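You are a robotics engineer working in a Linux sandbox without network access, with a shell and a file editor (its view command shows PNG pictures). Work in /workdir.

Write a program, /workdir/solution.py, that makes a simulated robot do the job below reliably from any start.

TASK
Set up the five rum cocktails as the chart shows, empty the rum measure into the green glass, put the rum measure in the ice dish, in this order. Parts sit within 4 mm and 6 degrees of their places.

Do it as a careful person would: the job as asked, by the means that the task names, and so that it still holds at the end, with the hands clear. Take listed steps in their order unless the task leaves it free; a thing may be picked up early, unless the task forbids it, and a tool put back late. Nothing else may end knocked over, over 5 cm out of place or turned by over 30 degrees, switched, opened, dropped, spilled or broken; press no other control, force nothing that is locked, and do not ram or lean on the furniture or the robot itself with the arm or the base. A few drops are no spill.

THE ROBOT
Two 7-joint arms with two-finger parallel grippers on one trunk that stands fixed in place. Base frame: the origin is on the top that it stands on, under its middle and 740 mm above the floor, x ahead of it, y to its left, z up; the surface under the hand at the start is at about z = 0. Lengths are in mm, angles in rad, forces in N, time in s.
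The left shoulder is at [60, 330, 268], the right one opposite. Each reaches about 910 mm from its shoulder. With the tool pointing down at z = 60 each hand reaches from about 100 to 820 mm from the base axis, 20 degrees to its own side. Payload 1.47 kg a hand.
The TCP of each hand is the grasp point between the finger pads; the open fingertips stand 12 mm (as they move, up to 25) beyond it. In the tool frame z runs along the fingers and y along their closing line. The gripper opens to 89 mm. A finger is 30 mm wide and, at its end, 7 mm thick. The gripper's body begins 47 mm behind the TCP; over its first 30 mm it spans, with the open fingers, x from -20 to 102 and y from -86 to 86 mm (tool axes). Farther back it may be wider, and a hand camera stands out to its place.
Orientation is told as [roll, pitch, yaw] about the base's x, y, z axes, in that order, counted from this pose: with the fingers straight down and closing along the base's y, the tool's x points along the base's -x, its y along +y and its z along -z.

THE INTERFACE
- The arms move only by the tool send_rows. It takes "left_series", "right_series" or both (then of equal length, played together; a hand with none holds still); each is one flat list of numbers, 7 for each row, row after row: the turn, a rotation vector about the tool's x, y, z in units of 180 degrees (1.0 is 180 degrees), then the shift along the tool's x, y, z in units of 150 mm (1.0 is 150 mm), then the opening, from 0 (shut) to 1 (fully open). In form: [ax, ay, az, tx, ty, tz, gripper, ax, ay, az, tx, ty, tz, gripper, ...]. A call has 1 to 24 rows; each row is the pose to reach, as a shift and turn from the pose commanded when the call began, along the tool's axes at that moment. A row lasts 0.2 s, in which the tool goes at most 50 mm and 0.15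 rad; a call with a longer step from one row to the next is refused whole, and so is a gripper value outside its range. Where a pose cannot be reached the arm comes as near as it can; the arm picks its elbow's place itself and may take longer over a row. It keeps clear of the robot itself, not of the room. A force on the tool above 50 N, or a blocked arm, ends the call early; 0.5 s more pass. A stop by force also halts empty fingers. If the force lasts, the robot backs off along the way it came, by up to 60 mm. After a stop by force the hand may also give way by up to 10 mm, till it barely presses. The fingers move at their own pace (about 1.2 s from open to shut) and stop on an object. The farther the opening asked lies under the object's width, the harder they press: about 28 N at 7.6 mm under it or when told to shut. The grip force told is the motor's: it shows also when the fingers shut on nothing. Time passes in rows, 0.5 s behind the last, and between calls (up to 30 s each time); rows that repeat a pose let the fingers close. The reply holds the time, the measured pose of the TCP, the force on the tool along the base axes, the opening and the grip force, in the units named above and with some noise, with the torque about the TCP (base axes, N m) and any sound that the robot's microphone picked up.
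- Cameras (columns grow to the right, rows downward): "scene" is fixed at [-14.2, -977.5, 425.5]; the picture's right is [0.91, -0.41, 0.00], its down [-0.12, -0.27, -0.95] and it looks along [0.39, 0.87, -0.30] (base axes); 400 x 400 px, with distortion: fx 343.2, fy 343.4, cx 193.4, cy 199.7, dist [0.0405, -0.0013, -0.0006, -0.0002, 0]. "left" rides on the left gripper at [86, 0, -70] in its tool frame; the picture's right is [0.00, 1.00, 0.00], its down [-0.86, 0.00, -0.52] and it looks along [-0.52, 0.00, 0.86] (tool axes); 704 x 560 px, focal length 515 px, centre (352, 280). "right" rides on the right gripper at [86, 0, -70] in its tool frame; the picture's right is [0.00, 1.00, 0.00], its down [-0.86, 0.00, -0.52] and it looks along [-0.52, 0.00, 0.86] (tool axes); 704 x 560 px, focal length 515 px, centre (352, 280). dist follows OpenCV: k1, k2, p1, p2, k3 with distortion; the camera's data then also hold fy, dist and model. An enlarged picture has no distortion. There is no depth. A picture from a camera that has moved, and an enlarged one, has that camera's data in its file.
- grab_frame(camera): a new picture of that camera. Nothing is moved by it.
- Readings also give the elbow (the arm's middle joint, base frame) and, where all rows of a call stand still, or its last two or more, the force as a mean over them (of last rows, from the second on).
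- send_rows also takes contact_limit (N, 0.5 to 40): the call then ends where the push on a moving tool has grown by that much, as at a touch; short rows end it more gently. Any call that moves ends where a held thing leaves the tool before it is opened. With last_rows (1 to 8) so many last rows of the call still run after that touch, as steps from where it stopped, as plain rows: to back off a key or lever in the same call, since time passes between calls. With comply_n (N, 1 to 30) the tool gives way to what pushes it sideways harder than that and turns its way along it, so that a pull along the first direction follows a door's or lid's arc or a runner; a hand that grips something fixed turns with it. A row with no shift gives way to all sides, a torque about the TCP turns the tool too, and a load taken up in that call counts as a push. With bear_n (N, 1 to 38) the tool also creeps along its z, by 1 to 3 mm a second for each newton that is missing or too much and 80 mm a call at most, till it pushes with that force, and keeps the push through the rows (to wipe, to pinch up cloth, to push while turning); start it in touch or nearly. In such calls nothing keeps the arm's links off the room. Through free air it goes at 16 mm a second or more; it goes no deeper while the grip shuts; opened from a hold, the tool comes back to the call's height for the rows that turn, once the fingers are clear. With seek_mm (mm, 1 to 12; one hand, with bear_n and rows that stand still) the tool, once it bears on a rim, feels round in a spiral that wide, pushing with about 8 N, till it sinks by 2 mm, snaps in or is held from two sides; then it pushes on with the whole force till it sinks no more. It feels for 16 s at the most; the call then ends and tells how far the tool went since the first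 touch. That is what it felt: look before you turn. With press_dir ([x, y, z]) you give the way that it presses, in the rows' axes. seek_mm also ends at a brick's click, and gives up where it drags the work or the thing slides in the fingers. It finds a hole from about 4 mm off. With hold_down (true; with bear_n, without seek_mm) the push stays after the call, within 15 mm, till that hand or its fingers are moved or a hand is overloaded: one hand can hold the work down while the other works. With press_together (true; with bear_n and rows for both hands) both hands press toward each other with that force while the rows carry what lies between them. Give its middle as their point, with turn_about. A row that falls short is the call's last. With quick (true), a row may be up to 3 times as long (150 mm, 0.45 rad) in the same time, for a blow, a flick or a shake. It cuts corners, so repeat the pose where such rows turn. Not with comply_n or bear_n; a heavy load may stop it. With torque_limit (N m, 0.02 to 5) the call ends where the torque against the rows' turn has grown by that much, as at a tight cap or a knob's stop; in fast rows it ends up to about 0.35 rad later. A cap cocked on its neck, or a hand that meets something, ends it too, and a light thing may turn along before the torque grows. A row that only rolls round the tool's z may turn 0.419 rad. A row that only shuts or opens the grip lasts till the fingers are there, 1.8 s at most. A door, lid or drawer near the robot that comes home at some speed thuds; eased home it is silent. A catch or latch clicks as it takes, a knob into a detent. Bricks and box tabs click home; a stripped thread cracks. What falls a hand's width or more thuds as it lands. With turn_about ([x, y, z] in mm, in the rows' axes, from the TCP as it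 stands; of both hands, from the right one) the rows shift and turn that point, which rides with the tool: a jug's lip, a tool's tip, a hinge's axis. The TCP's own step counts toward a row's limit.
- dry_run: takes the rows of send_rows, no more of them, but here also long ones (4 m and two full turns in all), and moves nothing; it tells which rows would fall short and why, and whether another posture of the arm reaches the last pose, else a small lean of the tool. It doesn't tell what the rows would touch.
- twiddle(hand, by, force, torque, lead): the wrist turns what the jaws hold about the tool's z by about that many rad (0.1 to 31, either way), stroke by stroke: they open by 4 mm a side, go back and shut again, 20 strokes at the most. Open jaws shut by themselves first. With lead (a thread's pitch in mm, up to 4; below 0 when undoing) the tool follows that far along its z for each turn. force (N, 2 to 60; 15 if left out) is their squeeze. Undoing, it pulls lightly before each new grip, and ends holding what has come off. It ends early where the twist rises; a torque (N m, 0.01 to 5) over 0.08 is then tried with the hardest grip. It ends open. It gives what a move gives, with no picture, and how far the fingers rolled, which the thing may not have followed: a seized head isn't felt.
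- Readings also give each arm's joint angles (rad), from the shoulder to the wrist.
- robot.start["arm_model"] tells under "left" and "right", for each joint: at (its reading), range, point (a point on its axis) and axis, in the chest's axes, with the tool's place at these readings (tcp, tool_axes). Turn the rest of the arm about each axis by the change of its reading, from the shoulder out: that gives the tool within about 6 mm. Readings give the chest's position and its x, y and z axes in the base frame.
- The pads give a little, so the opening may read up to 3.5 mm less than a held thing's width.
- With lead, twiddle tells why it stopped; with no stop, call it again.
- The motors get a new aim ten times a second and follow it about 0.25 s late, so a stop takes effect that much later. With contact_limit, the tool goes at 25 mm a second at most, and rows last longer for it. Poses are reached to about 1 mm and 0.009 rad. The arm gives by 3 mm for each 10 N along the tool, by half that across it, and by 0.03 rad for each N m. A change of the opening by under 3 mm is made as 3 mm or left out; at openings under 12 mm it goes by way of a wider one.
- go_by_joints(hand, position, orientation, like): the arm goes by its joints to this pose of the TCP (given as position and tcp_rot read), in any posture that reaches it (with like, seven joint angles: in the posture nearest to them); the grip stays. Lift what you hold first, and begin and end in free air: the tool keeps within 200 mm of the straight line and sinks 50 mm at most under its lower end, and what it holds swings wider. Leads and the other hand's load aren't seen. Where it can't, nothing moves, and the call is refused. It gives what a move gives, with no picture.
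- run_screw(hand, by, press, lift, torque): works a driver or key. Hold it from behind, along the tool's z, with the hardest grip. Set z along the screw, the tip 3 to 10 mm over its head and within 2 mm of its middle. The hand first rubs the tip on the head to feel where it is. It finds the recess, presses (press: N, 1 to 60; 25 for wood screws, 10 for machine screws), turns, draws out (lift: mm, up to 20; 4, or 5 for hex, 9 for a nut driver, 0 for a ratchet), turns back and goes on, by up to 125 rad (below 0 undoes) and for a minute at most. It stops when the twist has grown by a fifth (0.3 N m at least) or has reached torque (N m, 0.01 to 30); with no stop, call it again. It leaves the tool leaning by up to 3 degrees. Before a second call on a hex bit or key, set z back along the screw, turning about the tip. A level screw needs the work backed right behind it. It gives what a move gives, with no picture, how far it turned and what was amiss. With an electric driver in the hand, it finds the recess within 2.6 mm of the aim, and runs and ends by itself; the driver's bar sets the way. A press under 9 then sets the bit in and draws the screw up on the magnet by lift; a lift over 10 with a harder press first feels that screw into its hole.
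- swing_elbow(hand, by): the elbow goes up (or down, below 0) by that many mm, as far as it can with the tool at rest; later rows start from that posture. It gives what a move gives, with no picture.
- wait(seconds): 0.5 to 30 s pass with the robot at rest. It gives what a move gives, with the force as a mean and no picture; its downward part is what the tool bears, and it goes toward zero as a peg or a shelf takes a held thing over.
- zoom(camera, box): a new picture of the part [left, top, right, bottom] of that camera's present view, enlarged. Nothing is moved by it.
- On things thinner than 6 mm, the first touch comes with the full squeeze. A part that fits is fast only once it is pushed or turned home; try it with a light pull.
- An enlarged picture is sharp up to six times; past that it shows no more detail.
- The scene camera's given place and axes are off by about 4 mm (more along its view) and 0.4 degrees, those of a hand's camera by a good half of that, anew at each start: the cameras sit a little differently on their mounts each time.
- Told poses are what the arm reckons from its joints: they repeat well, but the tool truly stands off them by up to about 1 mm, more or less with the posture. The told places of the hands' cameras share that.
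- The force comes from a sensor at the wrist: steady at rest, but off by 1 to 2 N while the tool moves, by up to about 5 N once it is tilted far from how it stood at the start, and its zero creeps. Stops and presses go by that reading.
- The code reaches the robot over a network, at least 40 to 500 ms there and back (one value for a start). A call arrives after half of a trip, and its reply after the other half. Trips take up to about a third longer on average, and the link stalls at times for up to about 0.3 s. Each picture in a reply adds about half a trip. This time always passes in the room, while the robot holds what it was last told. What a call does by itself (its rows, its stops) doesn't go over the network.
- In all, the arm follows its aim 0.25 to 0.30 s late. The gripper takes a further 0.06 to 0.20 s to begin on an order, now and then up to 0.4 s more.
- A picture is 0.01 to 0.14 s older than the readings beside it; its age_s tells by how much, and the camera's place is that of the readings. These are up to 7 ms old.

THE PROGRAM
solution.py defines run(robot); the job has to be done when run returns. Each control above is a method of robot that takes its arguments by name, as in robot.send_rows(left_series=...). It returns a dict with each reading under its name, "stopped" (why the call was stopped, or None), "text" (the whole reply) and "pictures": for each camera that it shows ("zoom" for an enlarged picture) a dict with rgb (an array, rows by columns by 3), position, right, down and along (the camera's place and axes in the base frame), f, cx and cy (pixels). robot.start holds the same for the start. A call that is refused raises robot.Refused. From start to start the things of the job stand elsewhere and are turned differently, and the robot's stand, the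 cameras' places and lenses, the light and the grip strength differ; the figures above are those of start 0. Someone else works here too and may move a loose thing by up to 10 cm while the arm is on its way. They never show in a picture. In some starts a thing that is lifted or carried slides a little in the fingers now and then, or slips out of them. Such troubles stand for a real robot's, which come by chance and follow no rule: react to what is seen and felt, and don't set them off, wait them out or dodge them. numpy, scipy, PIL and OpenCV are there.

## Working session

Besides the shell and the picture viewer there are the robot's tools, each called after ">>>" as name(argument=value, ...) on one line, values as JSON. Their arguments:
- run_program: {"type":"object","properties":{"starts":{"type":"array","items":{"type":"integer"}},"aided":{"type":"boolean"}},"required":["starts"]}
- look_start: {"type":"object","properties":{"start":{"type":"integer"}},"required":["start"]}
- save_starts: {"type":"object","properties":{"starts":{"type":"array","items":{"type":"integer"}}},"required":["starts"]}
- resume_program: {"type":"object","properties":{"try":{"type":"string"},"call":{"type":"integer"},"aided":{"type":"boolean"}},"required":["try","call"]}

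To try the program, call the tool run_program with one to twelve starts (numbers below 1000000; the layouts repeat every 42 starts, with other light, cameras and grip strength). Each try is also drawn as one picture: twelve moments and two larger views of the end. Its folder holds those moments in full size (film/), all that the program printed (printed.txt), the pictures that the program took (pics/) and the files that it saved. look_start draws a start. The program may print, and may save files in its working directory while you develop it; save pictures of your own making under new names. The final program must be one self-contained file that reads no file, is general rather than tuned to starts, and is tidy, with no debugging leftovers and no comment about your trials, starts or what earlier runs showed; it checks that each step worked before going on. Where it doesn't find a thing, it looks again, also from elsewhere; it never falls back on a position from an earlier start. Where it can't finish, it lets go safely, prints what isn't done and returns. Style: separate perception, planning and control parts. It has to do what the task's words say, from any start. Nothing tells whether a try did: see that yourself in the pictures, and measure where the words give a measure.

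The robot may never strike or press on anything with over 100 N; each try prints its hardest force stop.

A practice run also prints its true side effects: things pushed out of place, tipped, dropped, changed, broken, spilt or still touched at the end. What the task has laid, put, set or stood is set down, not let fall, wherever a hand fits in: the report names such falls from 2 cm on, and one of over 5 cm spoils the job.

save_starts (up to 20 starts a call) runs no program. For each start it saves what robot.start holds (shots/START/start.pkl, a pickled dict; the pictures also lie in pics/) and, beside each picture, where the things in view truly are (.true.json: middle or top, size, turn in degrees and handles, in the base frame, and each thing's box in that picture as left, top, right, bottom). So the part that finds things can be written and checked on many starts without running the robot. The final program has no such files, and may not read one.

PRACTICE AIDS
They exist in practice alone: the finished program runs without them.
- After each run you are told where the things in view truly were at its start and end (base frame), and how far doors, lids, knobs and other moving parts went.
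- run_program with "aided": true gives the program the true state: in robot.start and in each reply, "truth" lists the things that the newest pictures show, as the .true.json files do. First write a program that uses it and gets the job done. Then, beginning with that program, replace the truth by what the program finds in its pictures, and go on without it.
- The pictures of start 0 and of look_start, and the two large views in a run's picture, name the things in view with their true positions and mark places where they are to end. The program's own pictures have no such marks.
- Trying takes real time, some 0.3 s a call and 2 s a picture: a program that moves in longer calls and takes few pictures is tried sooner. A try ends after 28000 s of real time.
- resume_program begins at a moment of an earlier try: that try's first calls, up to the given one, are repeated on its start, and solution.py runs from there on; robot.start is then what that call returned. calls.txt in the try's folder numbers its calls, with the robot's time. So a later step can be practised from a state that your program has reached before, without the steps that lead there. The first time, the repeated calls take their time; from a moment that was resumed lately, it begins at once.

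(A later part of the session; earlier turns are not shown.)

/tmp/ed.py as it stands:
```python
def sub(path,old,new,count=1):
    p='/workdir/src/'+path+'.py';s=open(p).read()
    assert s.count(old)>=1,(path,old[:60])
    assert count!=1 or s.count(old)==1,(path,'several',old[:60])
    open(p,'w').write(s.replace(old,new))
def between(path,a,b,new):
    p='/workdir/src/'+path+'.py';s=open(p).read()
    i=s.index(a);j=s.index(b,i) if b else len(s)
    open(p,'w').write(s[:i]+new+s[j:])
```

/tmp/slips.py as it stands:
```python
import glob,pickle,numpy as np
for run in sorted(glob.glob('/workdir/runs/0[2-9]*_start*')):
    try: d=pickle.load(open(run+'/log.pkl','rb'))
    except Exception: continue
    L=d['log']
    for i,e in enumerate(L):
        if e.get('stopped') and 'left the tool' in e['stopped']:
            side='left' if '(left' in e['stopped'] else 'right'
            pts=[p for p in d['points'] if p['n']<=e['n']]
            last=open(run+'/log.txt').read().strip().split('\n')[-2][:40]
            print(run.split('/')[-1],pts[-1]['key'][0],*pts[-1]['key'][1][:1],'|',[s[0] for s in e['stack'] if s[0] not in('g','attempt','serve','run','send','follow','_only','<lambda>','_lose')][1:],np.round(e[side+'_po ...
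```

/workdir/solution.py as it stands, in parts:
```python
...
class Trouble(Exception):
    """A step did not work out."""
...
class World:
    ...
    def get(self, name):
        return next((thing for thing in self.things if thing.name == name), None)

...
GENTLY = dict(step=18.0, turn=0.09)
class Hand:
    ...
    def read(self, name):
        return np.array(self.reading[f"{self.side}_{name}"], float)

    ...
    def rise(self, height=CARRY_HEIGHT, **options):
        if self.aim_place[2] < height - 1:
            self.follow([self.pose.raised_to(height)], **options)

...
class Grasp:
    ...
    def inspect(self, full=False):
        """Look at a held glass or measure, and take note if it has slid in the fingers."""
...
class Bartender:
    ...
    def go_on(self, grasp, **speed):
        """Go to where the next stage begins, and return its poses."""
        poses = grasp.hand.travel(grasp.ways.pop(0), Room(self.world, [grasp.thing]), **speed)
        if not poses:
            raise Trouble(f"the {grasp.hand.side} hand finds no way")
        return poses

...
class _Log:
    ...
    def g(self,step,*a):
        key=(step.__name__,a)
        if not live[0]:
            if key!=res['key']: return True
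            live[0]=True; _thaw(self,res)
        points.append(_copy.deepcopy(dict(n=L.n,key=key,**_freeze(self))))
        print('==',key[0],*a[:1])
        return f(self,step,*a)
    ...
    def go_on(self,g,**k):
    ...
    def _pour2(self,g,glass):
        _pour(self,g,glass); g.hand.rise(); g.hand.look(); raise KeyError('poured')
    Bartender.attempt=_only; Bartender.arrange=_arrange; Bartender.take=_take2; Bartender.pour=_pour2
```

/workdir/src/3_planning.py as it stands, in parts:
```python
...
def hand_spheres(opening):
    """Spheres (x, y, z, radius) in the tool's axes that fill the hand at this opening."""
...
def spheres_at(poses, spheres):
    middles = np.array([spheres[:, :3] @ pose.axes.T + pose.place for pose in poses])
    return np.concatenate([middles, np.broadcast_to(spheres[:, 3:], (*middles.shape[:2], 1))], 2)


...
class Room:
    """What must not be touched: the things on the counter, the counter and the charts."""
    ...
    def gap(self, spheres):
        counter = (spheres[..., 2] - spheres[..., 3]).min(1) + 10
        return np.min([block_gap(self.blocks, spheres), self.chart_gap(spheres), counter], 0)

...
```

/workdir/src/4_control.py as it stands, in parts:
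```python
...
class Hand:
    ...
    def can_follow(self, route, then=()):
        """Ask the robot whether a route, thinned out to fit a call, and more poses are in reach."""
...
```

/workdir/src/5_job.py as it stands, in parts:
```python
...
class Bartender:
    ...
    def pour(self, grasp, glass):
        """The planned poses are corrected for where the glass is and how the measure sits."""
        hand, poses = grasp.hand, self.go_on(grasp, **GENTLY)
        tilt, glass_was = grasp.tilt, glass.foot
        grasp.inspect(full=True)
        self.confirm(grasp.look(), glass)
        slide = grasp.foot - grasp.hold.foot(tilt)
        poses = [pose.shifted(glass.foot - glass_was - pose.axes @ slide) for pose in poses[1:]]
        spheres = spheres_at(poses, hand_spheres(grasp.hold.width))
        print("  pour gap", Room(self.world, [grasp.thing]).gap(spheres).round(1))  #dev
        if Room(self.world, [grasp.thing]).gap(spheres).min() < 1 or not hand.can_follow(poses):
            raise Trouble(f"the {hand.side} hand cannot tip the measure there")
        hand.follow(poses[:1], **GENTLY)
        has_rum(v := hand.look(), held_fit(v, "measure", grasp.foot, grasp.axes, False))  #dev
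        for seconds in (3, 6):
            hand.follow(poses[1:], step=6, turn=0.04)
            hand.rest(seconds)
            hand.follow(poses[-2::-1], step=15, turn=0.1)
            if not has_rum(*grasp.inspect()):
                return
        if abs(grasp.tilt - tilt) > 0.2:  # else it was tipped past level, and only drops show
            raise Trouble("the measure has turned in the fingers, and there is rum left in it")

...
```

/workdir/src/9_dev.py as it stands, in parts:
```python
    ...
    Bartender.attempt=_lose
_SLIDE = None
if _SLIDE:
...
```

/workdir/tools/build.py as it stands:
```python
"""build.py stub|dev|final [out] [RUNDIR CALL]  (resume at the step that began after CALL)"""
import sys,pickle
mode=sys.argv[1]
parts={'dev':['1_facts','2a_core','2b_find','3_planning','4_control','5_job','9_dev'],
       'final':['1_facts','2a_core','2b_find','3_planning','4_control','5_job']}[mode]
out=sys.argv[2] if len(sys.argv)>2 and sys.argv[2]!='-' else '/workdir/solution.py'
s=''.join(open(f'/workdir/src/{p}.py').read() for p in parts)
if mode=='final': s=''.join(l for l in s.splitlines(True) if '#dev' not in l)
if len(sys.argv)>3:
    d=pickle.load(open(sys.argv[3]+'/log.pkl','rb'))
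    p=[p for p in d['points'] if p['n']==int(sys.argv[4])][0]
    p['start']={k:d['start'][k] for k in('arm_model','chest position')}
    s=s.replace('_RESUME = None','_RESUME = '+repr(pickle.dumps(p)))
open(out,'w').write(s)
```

>>> run_program(starts=[412,5,13,17,21,25,3,7,29,38], aided=true)

```text
start 412: the program ran to its end; ended at 381 s after 216 calls; force stops 0; side effects: spilled 25 ml or g; something was spilt; picture: runs/070_start412/film.png
truly, at the start (base frame, mm): tasting board middle [292.0, -97.0, 11.0], turned 79.0 degrees; green glass middle [465.0, -158.0, 41.0], turned -127.0 degrees; ice block middle [311.0, 375.0, 20.0], turned -27.0 degrees; lime wheel middle [324.0, -458.0, 27.0], turned -102.0 degrees; blue glass middle [465.0, 85.0, 41.0], turned 161.0 degrees; lime wheel middle [258.0, -443.0, 27.0], turned -102.0 degrees; orange glass middle [447.0, 221.0, 41.0], turned -143.0 degrees; ice block middle [330.0, 433.0, 20.0], turned -13.0 degrees; orange wheel middle [391.0, -472.0, 33.0], turned -102.0 degrees; yellow glass middle [499.0, -348.0, 41.0], turned 118.0 degrees; pineapple wedge middle [291.0, -451.0, 27.0], turned -102.0 degrees; red glass middle [472.0, -28.0, 41.0], turned 1.0 degrees; lemon wheel middle [358.0, -465.0, 30.0], turned -102.0 degrees; rum measure middle [207.0, 264.0, 28.0], turned 171.0 degrees; recipe chart middle [644.0, 122.0, 133.0], turned -92.0 degrees; garnish rack middle [324.0, -458.0, 9.0], turned -102.0 degrees
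truly, at the end (base frame, mm): tasting board middle [292.0, -97.0, 11.0], turned 79.0 degrees; green glass middle [247.0, -276.0, 54.0], turned -172.0 degrees; ice block middle [311.0, 375.0, 20.0], turned -27.0 degrees; lime wheel middle [238.0, -250.0, 92.0], turned 109.0 degrees; blue glass middle [263.0, -186.0, 54.0], turned 132.0 degrees; lime wheel middle [258.0, -443.0, 27.0], turned -102.0 degrees; orange glass middle [447.0, 221.0, 41.0], turned -143.0 degrees; ice block middle [330.0, 433.0, 20.0], turned -13.0 degrees; orange wheel middle [391.0, -472.0, 33.0], turned -102.0 degrees; yellow glass middle [499.0, -348.0, 41.0], turned 118.0 degrees; pineapple wedge middle [291.0, -451.0, 27.0], turned -102.0 degrees; red glass middle [472.0, -28.0, 41.0], turned 1.0 degrees; lemon wheel middle [358.0, -465.0, 30.0], turned -102.0 degrees; rum measure middle [325.0, 223.0, 28.0], turned -163.0 degrees; ice dish middle [349.0, 395.0, 7.0], turned -18.0 degrees; recipe chart middle [644.0, 122.0, 133.0], turned -92.0 degrees
[167] STOP stopped in row 6 (right hand): the held thing left the tool; the commanded pose is now the measured one
[167] Trouble: stopped in row 6 (right hand): the held thing left the tool; the commanded pose is now the measured one.
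[215] Trouble: neither hand can do it with the measure where it is.
[216] Not done: pour the rum and put the measure into the dish; get the rum into the green glass: it was spilt

start 5: the program ran to its end; ended at 296 s after 183 calls; force stops 0; side effects: fl measure is still touched; picture: runs/070_start5/film.png
truly, at the start (base frame, mm): tasting board middle [248.0, -316.0, 11.0], turned -72.0 degrees; green glass middle [438.0, -452.0, 41.0], turned -24.0 degrees; ice block middle [187.0, 152.0, 20.0], turned -157.0 degrees; lime wheel middle [329.0, -636.0, 27.0], turned -98.0 degrees; blue glass middle [390.0, -1.0, 41.0], turned -130.0 degrees; lime wheel middle [261.0, -627.0, 27.0], turned -98.0 degrees; orange glass middle [441.0, -331.0, 41.0], turned 4.0 degrees; ice block middle [219.0, 101.0, 20.0], turned -143.0 degrees; orange wheel middle [396.0, -646.0, 33.0], turned -98.0 degrees; yellow glass middle [426.0, -736.0, 41.0], turned -91.0 degrees; pineapple wedge middle [295.0, -632.0, 27.0], turned -98.0 degrees; red glass middle [450.0, -169.0, 41.0], turned 83.0 degrees; lemon wheel middle [362.0, -641.0, 30.0], turned -98.0 degrees; rum measure middle [395.0, 172.0, 28.0], turned -70.0 degrees; dish top [178.0, 110.0, 4.0], turned -148.0 degrees; ice dish middle [178.0, 110.0, 7.0], turned -148.0 degrees
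truly, at the end (base frame, mm): tasting board middle [248.0, -316.0, 11.0], turned -72.0 degrees; green glass middle [203.0, -137.0, 54.0], turned 96.0 degrees; ice block middle [187.0, 152.0, 20.0], turned -157.0 degrees; lime wheel middle [223.0, -155.0, 92.0], turned -42.0 degrees; blue glass middle [231.0, -225.0, 54.0], turned -160.0 degrees; lime wheel middle [261.0, -627.0, 27.0], turned -98.0 degrees; orange glass middle [441.0, -331.0, 41.0], turned 4.0 degrees; ice block middle [202.0, -136.0, 43.0], turned -163.0 degrees; orange wheel middle [396.0, -646.0, 33.0], turned -98.0 degrees; yellow glass middle [426.0, -736.0, 41.0], turned -91.0 degrees; pineapple wedge middle [295.0, -632.0, 27.0], turned -98.0 degrees; red glass middle [450.0, -169.0, 41.0], turned 83.0 degrees; lemon wheel middle [362.0, -641.0, 30.0], turned -98.0 degrees; rum measure middle [162.0, -117.0, 177.0], turned -99.0 degrees; dish top [178.0, 110.0, 4.0], turned -148.0 degrees; ice dish middle [178.0, 110.0, 7.0], turned -148.0 degrees
EXC _pour2:2387 < add_rum:2193 < attempt:2217 < _only:2370 < g:2304 < serve:2237 KeyError('poured')

start 13: the program ran to its end; ended at 327 s after 180 calls; force stops 0; side effects: fl measure is still touched; picture: runs/070_start13/film.png
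truly, at the start (base frame, mm): tasting board middle [212.0, -21.0, 11.0], turned 99.0 degrees; green glass middle [392.0, -127.0, 41.0], turned -98.0 degrees; ice block middle [364.0, 393.0, 20.0], turned -15.0 degrees; lime wheel middle [400.0, -344.0, 27.0], turned -98.0 degrees; blue glass middle [365.0, 194.0, 41.0], turned -70.0 degrees; ice block middle [423.0, 387.0, 20.0], turned -8.0 degrees; lime wheel middle [332.0, -334.0, 27.0], turned -98.0 degrees; orange glass middle [419.0, -24.0, 41.0], turned -1.0 degrees; ice block middle [370.0, 453.0, 20.0], turned -1.0 degrees; orange wheel middle [467.0, -353.0, 33.0], turned -98.0 degrees; yellow glass middle [415.0, -221.0, 41.0], turned 174.0 degrees; pineapple wedge middle [366.0, -339.0, 27.0], turned -98.0 degrees; red glass middle [357.0, 101.0, 41.0], turned 89.0 degrees; lemon wheel middle [433.0, -348.0, 30.0], turned -98.0 degrees; rum measure middle [230.0, 374.0, 28.0], turned 58.0 degrees; dish top [397.0, 420.0, 4.0], turned -6.0 degrees
truly, at the end (base frame, mm): tasting board middle [212.0, -21.0, 11.0], turned 99.0 degrees; green glass middle [230.0, -205.0, 54.0], turned -113.0 degrees; ice block middle [230.0, -206.0, 43.0], turned -81.0 degrees; blue glass middle [215.0, -114.0, 54.0], turned -116.0 degrees; ice block middle [423.0, 387.0, 20.0], turned -8.0 degrees; lime wheel middle [213.0, -184.0, 92.0], turned -51.0 degrees; orange glass middle [419.0, -24.0, 41.0], turned -1.0 degrees; ice block middle [370.0, 453.0, 20.0], turned -1.0 degrees; yellow glass middle [415.0, -221.0, 41.0], turned 174.0 degrees; red glass middle [357.0, 101.0, 41.0], turned 89.0 degrees; rum measure middle [251.0, -245.0, 186.0], turned 71.0 degrees; dish top [397.0, 420.0, 4.0], turned -6.0 degrees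; garnish rack middle [400.0, -344.0, 9.0], turned -98.0 degrees; leaflet middle [606.0, -263.0, 133.0], turned -90.0 degrees
EXC _pour2:2387 < add_rum:2193 < attempt:2217 < _only:2370 < g:2304 < serve:2237 KeyError('poured')

start 17: the program ran to its end; ended at 474 s after 268 calls; force stops 0; side effects: fl measure is still touched; picture: runs/070_start17/film.png
truly, at the start (base frame, mm): tasting board middle [256.0, 111.0, 11.0], turned -91.0 degrees; green glass middle [441.0, 166.0, 41.0], turned 4.0 degrees; ice block middle [241.0, 539.0, 20.0], turned 40.0 degrees; lime wheel middle [202.0, -202.0, 27.0], turned -79.0 degrees; blue glass middle [386.0, 72.0, 41.0], turned 119.0 degrees; ice block middle [280.0, 585.0, 20.0], turned 47.0 degrees; lime wheel middle [135.0, -215.0, 27.0], turned -79.0 degrees; orange glass middle [388.0, -133.0, 41.0], turned -73.0 degrees; ice block middle [195.0, 578.0, 20.0], turned 54.0 degrees; orange wheel middle [269.0, -189.0, 33.0], turned -79.0 degrees; yellow glass middle [376.0, -322.0, 41.0], turned -176.0 degrees; pineapple wedge middle [168.0, -209.0, 27.0], turned -79.0 degrees; red glass middle [81.0, 197.0, 41.0], turned 115.0 degrees; lemon wheel middle [235.0, -196.0, 30.0], turned -79.0 degrees; rum measure middle [368.0, 315.0, 28.0], turned -123.0 degrees; dish top [238.0, 582.0, 4.0], turned 49.0 degrees
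truly, at the end (base frame, mm): tasting board middle [256.0, 111.0, 11.0], turned -91.0 degrees; green glass middle [269.0, 295.0, 54.0], turned 133.0 degrees; ice block middle [241.0, 539.0, 20.0], turned 40.0 degrees; lime wheel middle [281.0, 272.0, 92.0], turned -60.0 degrees; blue glass middle [269.0, 202.0, 54.0], turned 149.0 degrees; ice block middle [280.0, 585.0, 20.0], turned 47.0 degrees; lime wheel middle [135.0, -215.0, 27.0], turned -79.0 degrees; orange glass middle [388.0, -133.0, 41.0], turned -73.0 degrees; orange wheel middle [269.0, -189.0, 33.0], turned -79.0 degrees; yellow glass middle [376.0, -322.0, 41.0], turned -176.0 degrees; pineapple wedge middle [168.0, -209.0, 27.0], turned -79.0 degrees; red glass middle [81.0, 197.0, 41.0], turned 115.0 degrees; lemon wheel middle [235.0, -196.0, 30.0], turned -79.0 degrees; rum measure middle [270.0, 345.0, 183.0], turned -157.0 degrees; dish top [238.0, 582.0, 4.0], turned 49.0 degrees; ice dish middle [238.0, 582.0, 7.0], turned 49.0 degrees
[44] STOP stopped in row 5 (right hand): the held thing left the tool; the commanded pose is now the measured one
[44] Trouble: stopped in row 5 (right hand): the held thing left the tool; the commanded pose is now the measured one.
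EXC _pour2:2387 < add_rum:2193 < attempt:2217 < _only:2370 < g:2304 < serve:2237 KeyError('poured')

start 21: the program ran to its end; ended at 334 s after 176 calls; force stops 0; side effects: fl measure is still touched; picture: runs/070_start21/film.png
truly, at the start (base frame, mm): tasting board middle [220.0, 72.0, 11.0], turned -91.0 degrees; green glass middle [419.0, -49.0, 41.0], turned 148.0 degrees; ice block middle [163.0, 480.0, 20.0], turned -101.0 degrees; lime wheel middle [375.0, -284.0, 27.0], turned -78.0 degrees; blue glass middle [416.0, 295.0, 41.0], turned 135.0 degrees; ice block middle [161.0, 420.0, 20.0], turned -94.0 degrees; lime wheel middle [309.0, -299.0, 27.0], turned -78.0 degrees; orange glass middle [403.0, 47.0, 41.0], turned -15.0 degrees; ice block middle [223.0, 477.0, 20.0], turned -87.0 degrees; orange wheel middle [442.0, -270.0, 33.0], turned -78.0 degrees; yellow glass middle [332.0, -158.0, 41.0], turned -168.0 degrees; pineapple wedge middle [342.0, -292.0, 27.0], turned -78.0 degrees; red glass middle [394.0, 173.0, 41.0], turned -61.0 degrees; lemon wheel middle [408.0, -277.0, 30.0], turned -78.0 degrees; rum measure middle [441.0, 394.0, 28.0], turned 140.0 degrees; dish top [192.0, 449.0, 4.0], turned -92.0 degrees
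truly, at the end (base frame, mm): tasting board middle [220.0, 72.0, 11.0], turned -91.0 degrees; green glass middle [234.0, 255.0, 54.0], turned -153.0 degrees; ice block middle [163.0, 480.0, 20.0], turned -101.0 degrees; lime wheel middle [248.0, 232.0, 92.0], turned 119.0 degrees; blue glass middle [233.0, 163.0, 54.0], turned -90.0 degrees; ice block middle [161.0, 420.0, 20.0], turned -94.0 degrees; lime wheel middle [309.0, -299.0, 27.0], turned -78.0 degrees; orange glass middle [403.0, 47.0, 41.0], turned -15.0 degrees; orange wheel middle [442.0, -270.0, 33.0], turned -78.0 degrees; yellow glass middle [332.0, -158.0, 41.0], turned -168.0 degrees; pineapple wedge middle [342.0, -292.0, 27.0], turned -78.0 degrees; red glass middle [394.0, 173.0, 41.0], turned -61.0 degrees; lemon wheel middle [408.0, -277.0, 30.0], turned -78.0 degrees; rum measure middle [247.0, 302.0, 175.0], turned 81.0 degrees; dish top [192.0, 449.0, 4.0], turned -92.0 degrees; ice dish middle [192.0, 449.0, 7.0], turned -92.0 degrees
EXC _pour2:2387 < add_rum:2193 < attempt:2217 < _only:2370 < g:2304 < serve:2237 KeyError('poured')

start 25: the program ran to its end; ended at 352 s after 192 calls; force stops 0; side effects: fl measure is still touched; picture: runs/070_start25/film.png
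truly, at the start (base frame, mm): tasting board middle [256.0, 25.0, 11.0], turned -94.0 degrees; green glass middle [449.0, -405.0, 41.0], turned -30.0 degrees; ice block middle [372.0, 475.0, 20.0], turned 176.0 degrees; lime wheel middle [288.0, -365.0, 27.0], turned -105.0 degrees; blue glass middle [428.0, 214.0, 41.0], turned 78.0 degrees; ice block middle [312.0, 470.0, 20.0], turned -177.0 degrees; lime wheel middle [223.0, -348.0, 27.0], turned -105.0 degrees; orange glass middle [448.0, -92.0, 41.0], turned -35.0 degrees; ice block middle [377.0, 415.0, 20.0], turned -170.0 degrees; orange wheel middle [354.0, -383.0, 33.0], turned -105.0 degrees; yellow glass middle [477.0, -207.0, 41.0], turned 148.0 degrees; pineapple wedge middle [256.0, -356.0, 27.0], turned -105.0 degrees; red glass middle [424.0, 124.0, 41.0], turned 79.0 degrees; lemon wheel middle [321.0, -374.0, 30.0], turned -105.0 degrees; rum measure middle [454.0, 313.0, 28.0], turned -134.0 degrees; recipe chart middle [652.0, 253.0, 133.0], turned -91.0 degrees
truly, at the end (base frame, mm): tasting board middle [256.0, 25.0, 11.0], turned -94.0 degrees; green glass middle [282.0, 207.0, 54.0], turned -150.0 degrees; ice block middle [372.0, 475.0, 20.0], turned 176.0 degrees; lime wheel middle [294.0, 184.0, 92.0], turned 115.0 degrees; blue glass middle [274.0, 116.0, 54.0], turned 78.0 degrees; ice block middle [312.0, 470.0, 20.0], turned -177.0 degrees; lime wheel middle [223.0, -348.0, 27.0], turned -105.0 degrees; orange glass middle [448.0, -92.0, 41.0], turned -35.0 degrees; orange wheel middle [354.0, -383.0, 33.0], turned -105.0 degrees; yellow glass middle [477.0, -207.0, 41.0], turned 148.0 degrees; pineapple wedge middle [256.0, -356.0, 27.0], turned -105.0 degrees; red glass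 middle [424.0, 124.0, 41.0], turned 79.0 degrees; lemon wheel middle [321.0, -374.0, 30.0], turned -105.0 degrees; rum measure middle [239.0, 185.0, 176.0], turned -149.0 degrees; ice dish middle [344.0, 443.0, 7.0], turned -175.0 degrees; recipe chart middle [652.0, 253.0, 133.0], turned -91.0 degrees
EXC _pour2:2387 < add_rum:2193 < attempt:2217 < _only:2370 < g:2304 < serve:2237 KeyError('poured')

start 3: the program ran to its end; ended at 305 s after 183 calls; force stops 0; side effects: fl measure is still touched; picture: runs/070_start3/film.png
truly, at the start (base frame, mm): tasting board middle [216.0, 35.0, 11.0], turned -75.0 degrees; green glass middle [401.0, -151.0, 41.0], turned -71.0 degrees; ice block middle [325.0, 400.0, 20.0], turned 26.0 degrees; lime wheel middle [289.0, -316.0, 27.0], turned -85.0 degrees; blue glass middle [462.0, 299.0, 41.0], turned -180.0 degrees; ice block middle [374.0, 434.0, 20.0], turned 33.0 degrees; lime wheel middle [221.0, -321.0, 27.0], turned -85.0 degrees; orange glass middle [468.0, 10.0, 41.0], turned 158.0 degrees; ice block middle [291.0, 449.0, 20.0], turned 40.0 degrees; orange wheel middle [357.0, -310.0, 33.0], turned -85.0 degrees; yellow glass middle [484.0, -246.0, 41.0], turned -119.0 degrees; pineapple wedge middle [255.0, -319.0, 27.0], turned -85.0 degrees; red glass middle [417.0, 168.0, 41.0], turned -77.0 degrees; lemon wheel middle [323.0, -313.0, 30.0], turned -85.0 degrees; rum measure middle [501.0, 411.0, 28.0], turned 79.0 degrees; dish top [332.0, 441.0, 4.0], turned 35.0 degrees
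truly, at the end (base frame, mm): tasting board middle [216.0, 35.0, 11.0], turned -75.0 degrees; green glass middle [182.0, 216.0, 54.0], turned -116.0 degrees; lime wheel middle [201.0, 196.0, 92.0], turned 135.0 degrees; blue glass middle [204.0, 128.0, 54.0], turned 165.0 degrees; lime wheel middle [221.0, -321.0, 27.0], turned -85.0 degrees; orange glass middle [468.0, 10.0, 41.0], turned 158.0 degrees; ice block middle [291.0, 449.0, 20.0], turned 40.0 degrees; orange wheel middle [357.0, -310.0, 33.0], turned -85.0 degrees; yellow glass middle [484.0, -246.0, 41.0], turned -119.0 degrees; pineapple wedge middle [255.0, -319.0, 27.0], turned -85.0 degrees; red glass middle [417.0, 168.0, 41.0], turned -77.0 degrees; lemon wheel middle [323.0, -313.0, 30.0], turned -85.0 degrees; rum measure middle [205.0, 259.0, 178.0], turned -41.0 degrees; ice dish middle [332.0, 441.0, 7.0], turned 35.0 degrees
EXC _pour2:2387 < add_rum:2193 < attempt:2217 < _only:2370 < g:2304 < serve:2237 KeyError('poured')

start 7: the program ran to its end; ended at 353 s after 218 calls; force stops 0; side effects: fl measure is still touched; picture: runs/070_start7/film.png
truly, at the start (base frame, mm): tasting board middle [301.0, -80.0, 11.0], turned -90.0 degrees; green glass middle [426.0, -289.0, 41.0], turned -66.0 degrees; ice block middle [340.0, 257.0, 20.0], turned 78.0 degrees; lime wheel middle [222.0, -440.0, 27.0], turned -65.0 degrees; blue glass middle [495.0, 101.0, 41.0], turned 95.0 degrees; ice block middle [343.0, 316.0, 20.0], turned 85.0 degrees; orange glass middle [455.0, -137.0, 41.0], turned -106.0 degrees; ice block middle [280.0, 260.0, 20.0], turned 92.0 degrees; orange wheel middle [284.0, -411.0, 33.0], turned -65.0 degrees; yellow glass middle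 [142.0, -199.0, 41.0], turned 121.0 degrees; red glass middle [481.0, -22.0, 41.0], turned -139.0 degrees; lemon wheel middle [253.0, -426.0, 30.0], turned -65.0 degrees; rum measure middle [517.0, 224.0, 28.0], turned 97.0 degrees; dish top [311.0, 288.0, 4.0], turned 87.0 degrees; recipe chart middle [662.0, 134.0, 133.0], turned -90.0 degrees
truly, at the end (base frame, mm): tasting board middle [301.0, -80.0, 11.0], turned -90.0 degrees; green glass middle [314.0, 102.0, 54.0], turned 42.0 degrees; ice block middle [340.0, 257.0, 20.0], turned 78.0 degrees; lime wheel middle [328.0, 79.0, 92.0], turned 120.0 degrees; blue glass middle [313.0, 12.0, 54.0], turned -25.0 degrees; orange wheel middle [284.0, -411.0, 33.0], turned -65.0 degrees; yellow glass middle [142.0, -199.0, 41.0], turned 121.0 degrees; lemon wheel middle [253.0, -426.0, 30.0], turned -65.0 degrees; rum measure middle [267.0, 115.0, 182.0], turned 94.0 degrees; dish top [311.0, 288.0, 4.0], turned 87.0 degrees; ice dish middle [311.0, 288.0, 7.0], turned 87.0 degrees; recipe chart middle [662.0, 134.0, 133.0], turned -90.0 degrees
[38] Trouble: the green glass is not where it was.
EXC _pour2:2387 < add_rum:2193 < attempt:2217 < _only:2370 < g:2304 < serve:2237 KeyError('poured')

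start 29: the program ran to its end; ended at 356 s after 185 calls; force stops 0; side effects: fl measure is still touched; picture: runs/070_start29/film.png
truly, at the start (base frame, mm): tasting board middle [325.0, 235.0, 11.0], turned -86.0 degrees; ice block middle [371.0, 613.0, 20.0], turned -179.0 degrees; lime wheel middle [348.0, -68.0, 27.0], turned -87.0 degrees; blue glass middle [456.0, 409.0, 41.0], turned 84.0 degrees; ice block middle [312.0, 603.0, 20.0], turned -172.0 degrees; lime wheel middle [280.0, -72.0, 27.0], turned -87.0 degrees; orange glass middle [479.0, 221.0, 41.0], turned 24.0 degrees; ice block middle [381.0, 554.0, 20.0], turned -165.0 degrees; orange wheel middle [416.0, -65.0, 33.0], turned -87.0 degrees; pineapple wedge middle [314.0, -70.0, 27.0], turned -87.0 degrees; red glass middle [484.0, 322.0, 41.0], turned 162.0 degrees; lemon wheel middle [382.0, -67.0, 30.0], turned -87.0 degrees; rum measure middle [129.0, 579.0, 28.0], turned -148.0 degrees; dish top [347.0, 579.0, 4.0], turned -170.0 degrees; ice dish middle [347.0, 579.0, 7.0], turned -170.0 degrees; garnish rack middle [348.0, -68.0, 9.0], turned -87.0 degrees
truly, at the end (base frame, mm): tasting board middle [325.0, 235.0, 11.0], turned -86.0 degrees; green glass middle [324.0, 419.0, 54.0], turned -62.0 degrees; lime wheel middle [339.0, 396.0, 92.0], turned -56.0 degrees; blue glass middle [331.0, 328.0, 54.0], turned -96.0 degrees; ice block middle [312.0, 603.0, 20.0], turned -172.0 degrees; lime wheel middle [280.0, -72.0, 27.0], turned -87.0 degrees; ice block middle [381.0, 554.0, 20.0], turned -165.0 degrees; orange wheel middle [416.0, -65.0, 33.0], turned -87.0 degrees; yellow glass middle [184.0, 30.0, 41.0], turned -114.0 degrees; red glass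 middle [484.0, 322.0, 41.0], turned 162.0 degrees; rum measure middle [311.0, 466.0, 175.0], turned -24.0 degrees; dish top [347.0, 579.0, 4.0], turned -170.0 degrees; ice dish middle [347.0, 579.0, 7.0], turned -170.0 degrees; recipe chart middle [644.0, 467.0, 133.0], turned -90.0 degrees
EXC _pour2:2387 < add_rum:2193 < attempt:2217 < _only:2370 < g:2304 < serve:2237 KeyError('poured')

start 38: the program ran to its end; ended at 351 s after 188 calls; force stops 0; side effects: fl measure is still touched; picture: runs/070_start38/film.png
truly, at the start (base frame, mm): tasting board middle [230.0, 131.0, 11.0], turned -92.0 degrees; green glass middle [391.0, -6.0, 41.0], turned 40.0 degrees; ice block middle [201.0, 593.0, 20.0], turned -111.0 degrees; lime wheel middle [241.0, -264.0, 27.0], turned -86.0 degrees; blue glass middle [376.0, 370.0, 41.0], turned -52.0 degrees; ice block middle [189.0, 534.0, 20.0], turned -104.0 degrees; lime wheel middle [173.0, -269.0, 27.0], turned -86.0 degrees; orange glass middle [414.0, 110.0, 41.0], turned 32.0 degrees; ice block middle [260.0, 580.0, 20.0], turned -97.0 degrees; orange wheel middle [309.0, -259.0, 33.0], turned -86.0 degrees; yellow glass middle [397.0, -169.0, 41.0], turned -61.0 degrees; pineapple wedge middle [207.0, -267.0, 27.0], turned -86.0 degrees; red glass middle [410.0, 258.0, 41.0], turned 91.0 degrees; lemon wheel middle [275.0, -261.0, 30.0], turned -86.0 degrees; rum measure middle [439.0, 484.0, 28.0], turned 20.0 degrees; dish top [224.0, 557.0, 4.0], turned -102.0 degrees
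truly, at the end (base frame, mm): tasting board middle [230.0, 131.0, 11.0], turned -92.0 degrees; green glass middle [248.0, 314.0, 54.0], turned 40.0 degrees; ice block middle [201.0, 593.0, 20.0], turned -111.0 degrees; lime wheel middle [260.0, 290.0, 92.0], turned 118.0 degrees; blue glass middle [245.0, 223.0, 54.0], turned -112.0 degrees; lime wheel middle [173.0, -269.0, 27.0], turned -86.0 degrees; orange glass middle [414.0, 110.0, 41.0], turned 32.0 degrees; ice block middle [260.0, 580.0, 20.0], turned -97.0 degrees; yellow glass middle [397.0, -169.0, 41.0], turned -61.0 degrees; pineapple wedge middle [207.0, -267.0, 27.0], turned -86.0 degrees; red glass middle [410.0, 258.0, 41.0], turned 91.0 degrees; rum measure middle [243.0, 359.0, 179.0], turned -23.0 degrees; dish top [224.0, 557.0, 4.0], turned -102.0 degrees; ice dish middle [224.0, 557.0, 7.0], turned -102.0 degrees; recipe chart middle [612.0, 415.0, 133.0], turned -90.0 degrees
EXC _pour2:2387 < add_rum:2193 < attempt:2217 < _only:2370 < g:2304 < serve:2237 KeyError('poured')
```

```bash
cd /workdir; python3 - <<'EOF'
exec(open('/tmp/ed.py').read())
sub('9_dev','''        _pour(self,g,glass); g.hand.rise()''','''        if _SLIDE==2 and _st.get('g') is g:
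            self.go_on(g,**GENTLY); g.inspect(full=True); raise Trouble('practice refusal')
        _pour(self,g,glass); g.hand.rise()''')
EOF
python3 tools/build.py dev; sed -i 's/^_SLIDE = None/_SLIDE = 2/' solution.py; grep -h -E "FAKE|pour gap" runs/070*/log.txt | cut -c1-80
```

```text
[153] FAKE -5.4 [-3.03  0.    7.86]
[170]   pour gap [13.3  8.3  4.5  3.9  8.  14.2 15. ]
[242] FAKE 7.2 [4.51 0.   4.35]
[258]   pour gap [15.5 10.3  6.5  6.2 10.1 16.1 16.9]
[148] FAKE 7.7 [ 5.95  0.   -4.24]
[166]   pour gap [22.7 13.6 12.3 12.  11.6 14.2 13.1]
[166] FAKE -7.0 [-5.19  0.   -2.58]
[182]   pour gap [16.5 10.7  8.1  8.   9.2 13.5 12.6]
[153] FAKE 5.5 [ 4.34  0.   -4.79]
[175]   pour gap [23.2 17.  10.5 10.9 13.2 16.8  8. ]
[155] FAKE 5.2 [ 3.69  0.   -0.58]
[173]   pour gap [17.2 11.8  8.1  8.   9.2 13.5 16.2]
[160] FAKE -6.4 [-4.37  0.    0.8 ]
[178]   pour gap [14.6  9.9  4.8  4.3  6.5 12.1 13.2]
[156] FAKE -5.0 [-2.8   0.    7.82]
[156] FAKE -9.4 [-6.74  0.   -0.75]
[173]   pour gap [16.9 10.2  5.4  5.4  6.5 11.  16.3]
[191] FAKE 5.6 [3.68 0.   2.14]
[208]   pour gap [20.  13.4  7.3  8.1 10.3 13.5 16.8]
```

>>> run_program(starts=[4,8,12,19], aided=true)

```text
start 4: the program ran to its end; ended at 365 s after 217 calls; force stops 0; side effects: fl measure is still touched; picture: runs/071_start4/film.png
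truly, at the start (base frame, mm): tasting board middle [286.0, -82.0, 11.0], turned -92.0 degrees; green glass middle [512.0, -148.0, 41.0], turned 100.0 degrees; ice block middle [402.0, 241.0, 20.0], turned -17.0 degrees; lime wheel middle [310.0, -424.0, 27.0], turned -89.0 degrees; blue glass middle [248.0, 301.0, 41.0], turned 179.0 degrees; ice block middle [461.0, 233.0, 20.0], turned -10.0 degrees; lime wheel middle [242.0, -425.0, 27.0], turned -89.0 degrees; orange glass middle [417.0, -128.0, 41.0], turned -141.0 degrees; ice block middle [410.0, 300.0, 20.0], turned -3.0 degrees; orange wheel middle [378.0, -423.0, 33.0], turned -89.0 degrees; yellow glass middle [425.0, -216.0, 41.0], turned -175.0 degrees; pineapple wedge middle [276.0, -425.0, 27.0], turned -89.0 degrees; red glass middle [430.0, 87.0, 41.0], turned 64.0 degrees; lemon wheel middle [344.0, -424.0, 30.0], turned -89.0 degrees; rum measure middle [430.0, 418.0, 28.0], turned 163.0 degrees; dish top [435.0, 267.0, 4.0], turned -8.0 degrees
truly, at the end (base frame, mm): tasting board middle [286.0, -82.0, 11.0], turned -92.0 degrees; green glass middle [304.0, 102.0, 54.0], turned -126.0 degrees; lime wheel middle [317.0, 78.0, 92.0], turned 118.0 degrees; blue glass middle [301.0, 9.0, 54.0], turned -166.0 degrees; lime wheel middle [242.0, -425.0, 27.0], turned -89.0 degrees; orange glass middle [417.0, -128.0, 41.0], turned -141.0 degrees; ice block middle [410.0, 300.0, 20.0], turned -3.0 degrees; orange wheel middle [378.0, -423.0, 33.0], turned -89.0 degrees; yellow glass middle [425.0, -216.0, 41.0], turned -175.0 degrees; pineapple wedge middle [276.0, -425.0, 27.0], turned -89.0 degrees; red glass middle [430.0, 87.0, 41.0], turned 64.0 degrees; lemon wheel middle [344.0, -424.0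, 30.0], turned -89.0 degrees; rum measure middle [327.0, 142.0, 180.0], turned 109.0 degrees; ice dish middle [435.0, 267.0, 7.0], turned -8.0 degrees
[177] Trouble: practice refusal.
EXC _pour2:2389 < add_rum:2193 < attempt:2217 < _only:2370 < g:2304 < serve:2237 KeyError('poured')

start 8: the program ran to its end; ended at 364 s after 207 calls; force stops 0; side effects: fl measure is still touched; picture: runs/071_start8/film.png
truly, at the start (base frame, mm): tasting board middle [203.0, 57.0, 11.0], turned -97.0 degrees; green glass middle [370.0, -120.0, 41.0], turned -101.0 degrees; ice block middle [192.0, 402.0, 20.0], turned 8.0 degrees; lime wheel middle [294.0, -316.0, 27.0], turned -88.0 degrees; blue glass middle [358.0, 487.0, 41.0], turned 22.0 degrees; ice block middle [249.0, 420.0, 20.0], turned 15.0 degrees; lime wheel middle [227.0, -318.0, 27.0], turned -88.0 degrees; orange glass middle [344.0, -13.0, 41.0], turned 53.0 degrees; ice block middle [174.0, 459.0, 20.0], turned 22.0 degrees; orange wheel middle [362.0, -315.0, 33.0], turned -88.0 degrees; yellow glass middle [66.0, -197.0, 41.0], turned -176.0 degrees; pineapple wedge middle [260.0, -317.0, 27.0], turned -88.0 degrees; red glass middle [384.0, 109.0, 41.0], turned -6.0 degrees; lemon wheel middle [328.0, -316.0, 30.0], turned -88.0 degrees; rum measure middle [437.0, 393.0, 28.0], turned -160.0 degrees; dish top [212.0, 439.0, 4.0], turned 17.0 degrees
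truly, at the end (base frame, mm): tasting board middle [203.0, 57.0, 11.0], turned -97.0 degrees; green glass middle [238.0, 239.0, 54.0], turned -41.0 degrees; ice block middle [192.0, 402.0, 20.0], turned 8.0 degrees; lime wheel middle [248.0, 214.0, 92.0], turned -67.0 degrees; blue glass middle [226.0, 147.0, 54.0], turned -54.0 degrees; lime wheel middle [227.0, -318.0, 27.0], turned -88.0 degrees; orange glass middle [344.0, -13.0, 41.0], turned 53.0 degrees; ice block middle [174.0, 459.0, 20.0], turned 22.0 degrees; orange wheel middle [362.0, -315.0, 33.0], turned -88.0 degrees; yellow glass middle [66.0, -197.0, 41.0], turned -176.0 degrees; pineapple wedge middle [260.0, -317.0, 27.0], turned -88.0 degrees; lemon wheel middle [328.0, -316.0, 30.0], turned -88.0 degrees; rum measure middle [249.0, 285.0, 178.0], turned 111.0 degrees; dish top [212.0, 439.0, 4.0], turned 17.0 degrees; ice dish middle [212.0, 439.0, 7.0], turned 17.0 degrees; recipe chart middle [598.0, 351.0, 133.0], turned -87.0 degrees
[167] Trouble: practice refusal.
EXC _pour2:2389 < add_rum:2193 < attempt:2217 < _only:2370 < g:2304 < serve:2237 KeyError('poured')

start 12: the program ran to its end; ended at 369 s after 207 calls; force stops 0; side effects: fl measure is still touched; picture: runs/071_start12/film.png
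truly, at the start (base frame, mm): tasting board middle [273.0, -80.0, 11.0], turned -88.0 degrees; green glass middle [407.0, -181.0, 41.0], turned 66.0 degrees; ice block middle [303.0, 382.0, 20.0], turned -151.0 degrees; lime wheel middle [232.0, -456.0, 27.0], turned -64.0 degrees; blue glass middle [418.0, 160.0, 41.0], turned 163.0 degrees; ice block middle [256.0, 345.0, 20.0], turned -144.0 degrees; orange glass middle [437.0, -82.0, 41.0], turned -1.0 degrees; ice block middle [340.0, 335.0, 20.0], turned -137.0 degrees; orange wheel middle [293.0, -427.0, 33.0], turned -64.0 degrees; yellow glass middle [412.0, -440.0, 41.0], turned 5.0 degrees; red glass middle [430.0, 14.0, 41.0], turned 63.0 degrees; lemon wheel middle [263.0, -442.0, 30.0], turned -64.0 degrees; rum measure middle [467.0, 250.0, 28.0], turned 33.0 degrees; dish top [298.0, 340.0, 4.0], turned -142.0 degrees; leaflet middle [643.0, -291.0, 133.0], turned -84.0 degrees; recipe chart middle [659.0, 216.0, 133.0], turned -89.0 degrees
truly, at the end (base frame, mm): tasting board middle [273.0, -80.0, 11.0], turned -88.0 degrees; green glass middle [279.0, 105.0, 54.0], turned 81.0 degrees; ice block middle [303.0, 382.0, 20.0], turned -151.0 degrees; lime wheel middle [293.0, 83.0, 92.0], turned 121.0 degrees; blue glass middle [282.0, 14.0, 54.0], turned 163.0 degrees; orange wheel middle [293.0, -427.0, 33.0], turned -64.0 degrees; red glass middle [430.0, 14.0, 41.0], turned 63.0 degrees; lemon wheel middle [263.0, -442.0, 30.0], turned -64.0 degrees; rum measure middle [233.0, 118.0, 179.0], turned 17.0 degrees; ice dish middle [298.0, 340.0, 7.0], turned -142.0 degrees; recipe chart middle [659.0, 216.0, 133.0], turned -89.0 degrees
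[169] Trouble: practice refusal.
EXC _pour2:2389 < add_rum:2193 < attempt:2217 < _only:2370 < g:2304 < serve:2237 KeyError('poured')

start 19: the program ran to its end; ended at 678 s after 379 calls; force stops 0; side effects: spilled 25 ml or g; something was spilt; picture: runs/071_start19/film.png
truly, at the start (base frame, mm): tasting board middle [327.0, -90.0, 11.0], turned -91.0 degrees; green glass middle [503.0, -419.0, 41.0], turned 90.0 degrees; lime wheel middle [363.0, -420.0, 27.0], turned -76.0 degrees; blue glass middle [398.0, 209.0, 41.0], turned 68.0 degrees; lime wheel middle [297.0, -437.0, 27.0], turned -76.0 degrees; orange wheel middle [429.0, -403.0, 33.0], turned -76.0 degrees; yellow glass middle [457.0, -160.0, 41.0], turned -140.0 degrees; pineapple wedge middle [330.0, -428.0, 27.0], turned -76.0 degrees; red glass middle [282.0, 241.0, 41.0], turned 3.0 degrees; lemon wheel middle [396.0, -411.0, 30.0], turned -76.0 degrees; rum measure middle [493.0, 169.0, 28.0], turned -4.0 degrees; recipe chart middle [643.0, 127.0, 133.0], turned -91.0 degrees
truly, at the end (base frame, mm): tasting board middle [327.0, -90.0, 11.0], turned -91.0 degrees; green glass middle [342.0, 94.0, 54.0], turned -41.0 degrees; lime wheel middle [354.0, 70.0, 92.0], turned 120.0 degrees; blue glass middle [340.0, 2.0, 54.0], turned -126.0 degrees; lime wheel middle [297.0, -437.0, 27.0], turned -76.0 degrees; orange wheel middle [429.0, -403.0, 33.0], turned -76.0 degrees; yellow glass middle [457.0, -160.0, 41.0], turned -140.0 degrees; pineapple wedge middle [330.0, -428.0, 27.0], turned -76.0 degrees; red glass middle [281.0, 242.0, 41.0], turned 6.0 degrees; lemon wheel middle [396.0, -411.0, 30.0], turned -76.0 degrees; rum measure middle [350.0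, -550.0, 28.0], turned 119.0 degrees; garnish rack middle [363.0, -420.0, 9.0], turned -76.0 degrees; leaflet middle [656.0, -320.0, 133.0], turned -89.0 degrees
[76] STOP stopped in row 5 (right hand): the held thing left the tool; the commanded pose is now the measured one
[76] Trouble: stopped in row 5 (right hand): the held thing left the tool; the commanded pose is now the measured one.
[103] Trouble: the blue glass is not where it was.
[379] Not done: pour the rum and put the measure into the dish; get the rum into the green glass: it was spilt
```

```bash
cd /workdir; grep -E "DROP|Trouble|plan |== |REFUSED|EXC|likeness|FAKE|held|SOUND|BUMP" runs/071_start19/log.txt | cut -c1-130; python3 /tmp/slips.py | tail -6
```

```text
[0] == place_glass green
[33] plan right 0.0 2.03
[49]   held [ 0.72  0.   -1.01] -0.2 s0.46
[53]   held [ 0.72  0.   -0.99] -0.2 s0.45
[60] == place_glass blue
[63] plan right 0.0 2.33
[76] STOP stopped in row 5 (right hand): the held thing left the tool; the commanded pose is now the measured one
[76] Trouble: stopped in row 5 (right hand): the held thing left the tool; the commanded pose is now the measured one.
[96] plan left 0.95 0.84
[103] Trouble: the blue glass is not where it was.
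[121] plan left -1.75 0.35
[144] plan left 1.1 2.43
[158]   held [-0.19  0.    1.32] 0.1 s0.61
[173] plan left 0.0 2.26
[188]   held [ 0.41  0.   -4.24] -0.1 s0.49
[192]   held [ 0.05  0.   -0.1 ] 0.0 s0.48
[199] == place_glass orange
[199] == place_glass yellow
[199] == place_glass red
[199] == add_ice green
[202] plan left -0.25 2.2
[228] == add_ice blue
[228] == add_ice orange
[228] == garnish green
[234] plan right 0.0 2.01
[259] == garnish blue
[259] == garnish orange
[259] == garnish yellow
[259] == garnish red
[259] == add_rum
[262] plan right 0.95 2.08
[262] FAKE -9.6 [-6.44  0.    2.1 ]
[278]   held [3.84 0.   5.63] -0.0 s0.51
[278] Trouble: practice refusal.
[279]   held [-7.87  0.    1.23] -8.9 s0.44
[289] plan right 0.95 2.08
[302] STOP stopped in row 9 (right hand): the held thing left the tool; the commanded pose is now the measured one
[302] SOUND heard thud
[302] Trouble: stopped in row 9 (right hand): the held thing left the tool; the commanded pose is now the measured one.
[330] plan right 0.0 0.13
[356] plan right 1.1 2.49
[368]   held [0.09 0.   0.25] -0.3 s0.65
[378] Trouble: neither hand can do it with the measure where it is.
[379] Trouble: neither hand can do it with the measure where it is.
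[379] Trouble: neither hand can do it with the measure where it is.
[379] Trouble: neither hand can do it with the measure where it is.
[379] == add_rum
[379] Trouble: neither hand can do it with the measure where it is.
[379] Trouble: neither hand can do it with the measure where it is.
[379] Trouble: neither hand can do it with the measure where it is.
[379] Trouble: neither hand can do it with the measure where it is.
[379] Trouble: neither hand can do it with the measure where it is.
[379] Trouble: neither hand can do it with the measure where it is.
[379] == stand_clear
068_start9 place_glass blue | ['_take2', 'take', 'rise'] [405. 122. 191.] [404] Not done: put the blue glass on th
069_start31 place_glass red | ['take', 'rise'] [308. -31. 191.] [546] All done.
070_start17 place_glass green | ['_take2', 'take', 'rise'] [440. 166. 190.] EXC _pour2:2387 < add_rum:2193 < attempt
070_start412 add_rum | ['_take2', 'take', 'rise'] [206. 264. 142.] [216] Not done: pour the rum and put the
071_start19 place_glass blue | ['_take2', 'take', 'rise'] [399. 210. 191.] [379] Not done: pour the rum and put the
071_start19 add_rum | ['_take2', 'take', 'rise'] [493. 168. 184.] [379] Not done: pour the rum and put the
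```

View /workdir/runs/071_start19/film.png

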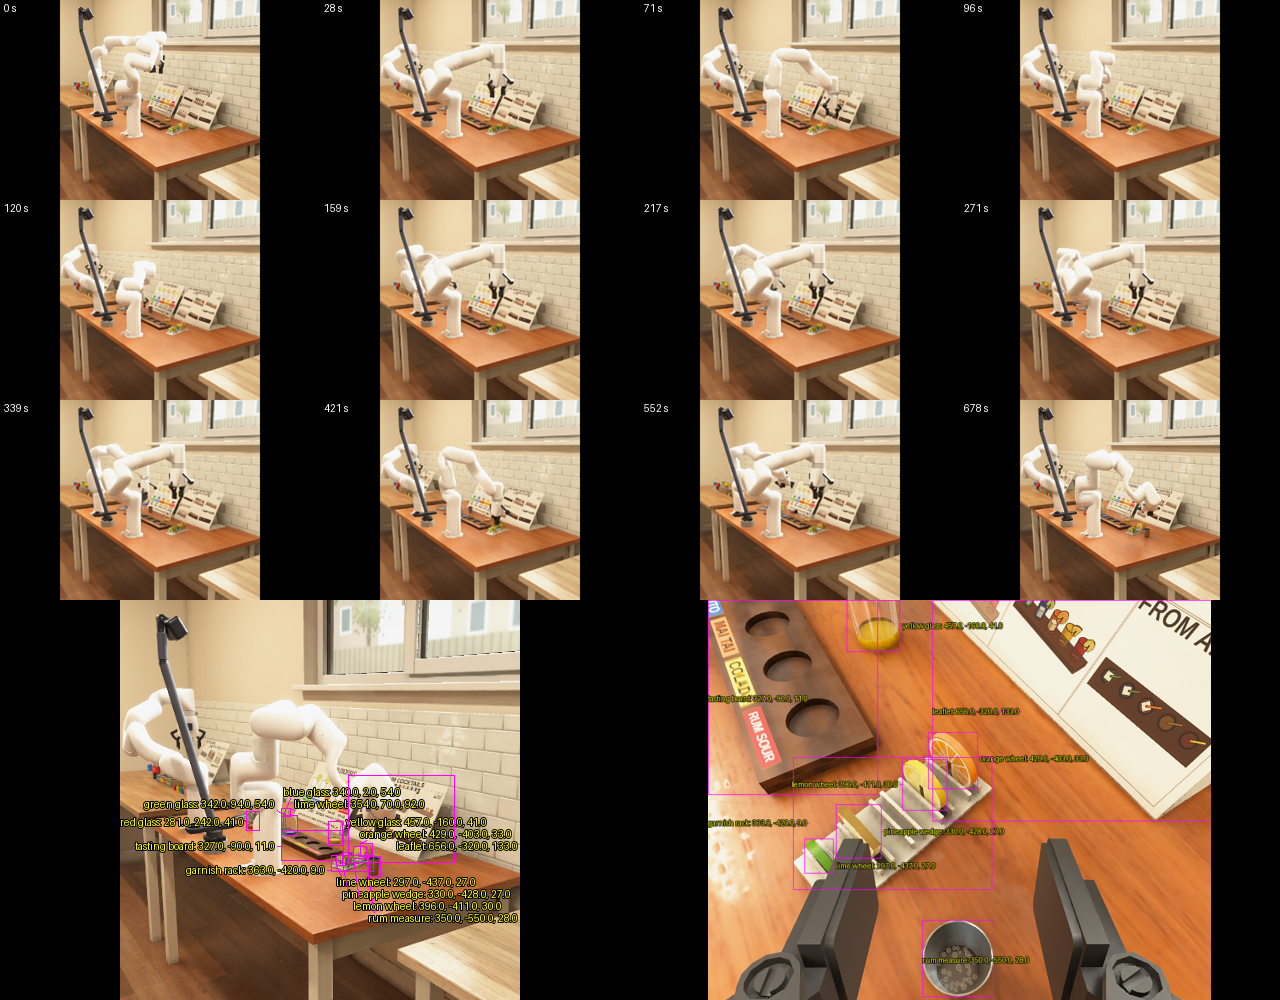

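```bash
cd /workdir; python3 - <<'EOF'
exec(open('/tmp/ed.py').read())
sub('5_job','''        spheres = spheres_at(poses, hand_spheres(grasp.hold.width))
        print("  pour gap", Room(self.world, [grasp.thing]).gap(spheres).round(1))  #dev
        if Room(self.world, [grasp.thing]).gap(spheres).min() < 1 or not hand.can_follow(poses):
''','''        gaps = Room(self.world, [grasp.thing]).gap(spheres_at(poses, hand_spheres(hand.opening)))
        print("  pour gap", gaps.round(1))  #dev
        if gaps.min() < 1 or not hand.can_follow(poses):
''')
sub('5_job','hand_spheres(hand.opening)))\n        print("  pour gap"','hand_spheres(grasp.hold.width)))\n        print("  pour gap"') if 0 else 0
EOF
grep -n "pour gap" -B4 -A4 src/5_job.py
```

```text
331-        self.confirm(grasp.look(), glass)
332-        slide = grasp.foot - grasp.hold.foot(tilt)
333-        poses = [pose.shifted(glass.foot - glass_was - pose.axes @ slide) for pose in poses[1:]]
334-        gaps = Room(self.world, [grasp.thing]).gap(spheres_at(poses, hand_spheres(hand.opening)))
335:        print("  pour gap", gaps.round(1))  #dev
336-        if gaps.min() < 1 or not hand.can_follow(poses):
337-            raise Trouble(f"the {hand.side} hand cannot tip the measure there")
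338-        hand.follow(poses[:1], **GENTLY)
339-        has_rum(v := hand.look(), held_fit(v, "measure", grasp.foot, grasp.axes, False))  #dev
```

```bash
cd /workdir; python3 - <<'EOF'
exec(open('/tmp/ed.py').read())
sub('5_job','''        gaps = Room(self.world, [grasp.thing]).gap(spheres_at(poses, hand_spheres(hand.opening)))
        print("  pour gap", gaps.round(1))  #dev
        if gaps.min() < 1 or not hand.can_follow(poses):
''','''        spheres = spheres_at(poses, hand_spheres(grasp.hold.width))
        if Room(self.world, [grasp.thing]).gap(spheres).min() < 1 or not hand.can_follow(poses):
''')
EOF
python3 tools/build.py final; cp solution.py final_v3.py; diff final_v2.py final_v3.py; awk 'length>100' solution.py | wc -l; grep -c -E "#dev|DEBUG" solution.py; python3 -m pyflakes solution.py 2>&1 | head; cp -r src src_bak13
```

```text
988c988,989
<         alike = stands_out([view], found) > 0.3
---
>         as_known = fit.support > 0.4 and level_distance(found.middle, thing.middle) < 3
>         alike = as_known or stands_out([view], found) > 0.3  # a slanting view dulls its colour
1974a1976
>         self.world.failed_grips.append(grasp.pose_on(thing))  # till it has worked
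1984d1985
<             self.world.failed_grips.append(grasp.pose_on(thing))
1986a1988
>         self.world.failed_grips.pop()
2130c2132,2133
<         if not hand.can_follow(poses):
---
>         spheres = spheres_at(poses, hand_spheres(grasp.hold.width))
>         if Room(self.world, [grasp.thing]).gap(spheres).min() < 1 or not hand.can_follow(poses):
0
0
python3.13: No module named pyflakes
```

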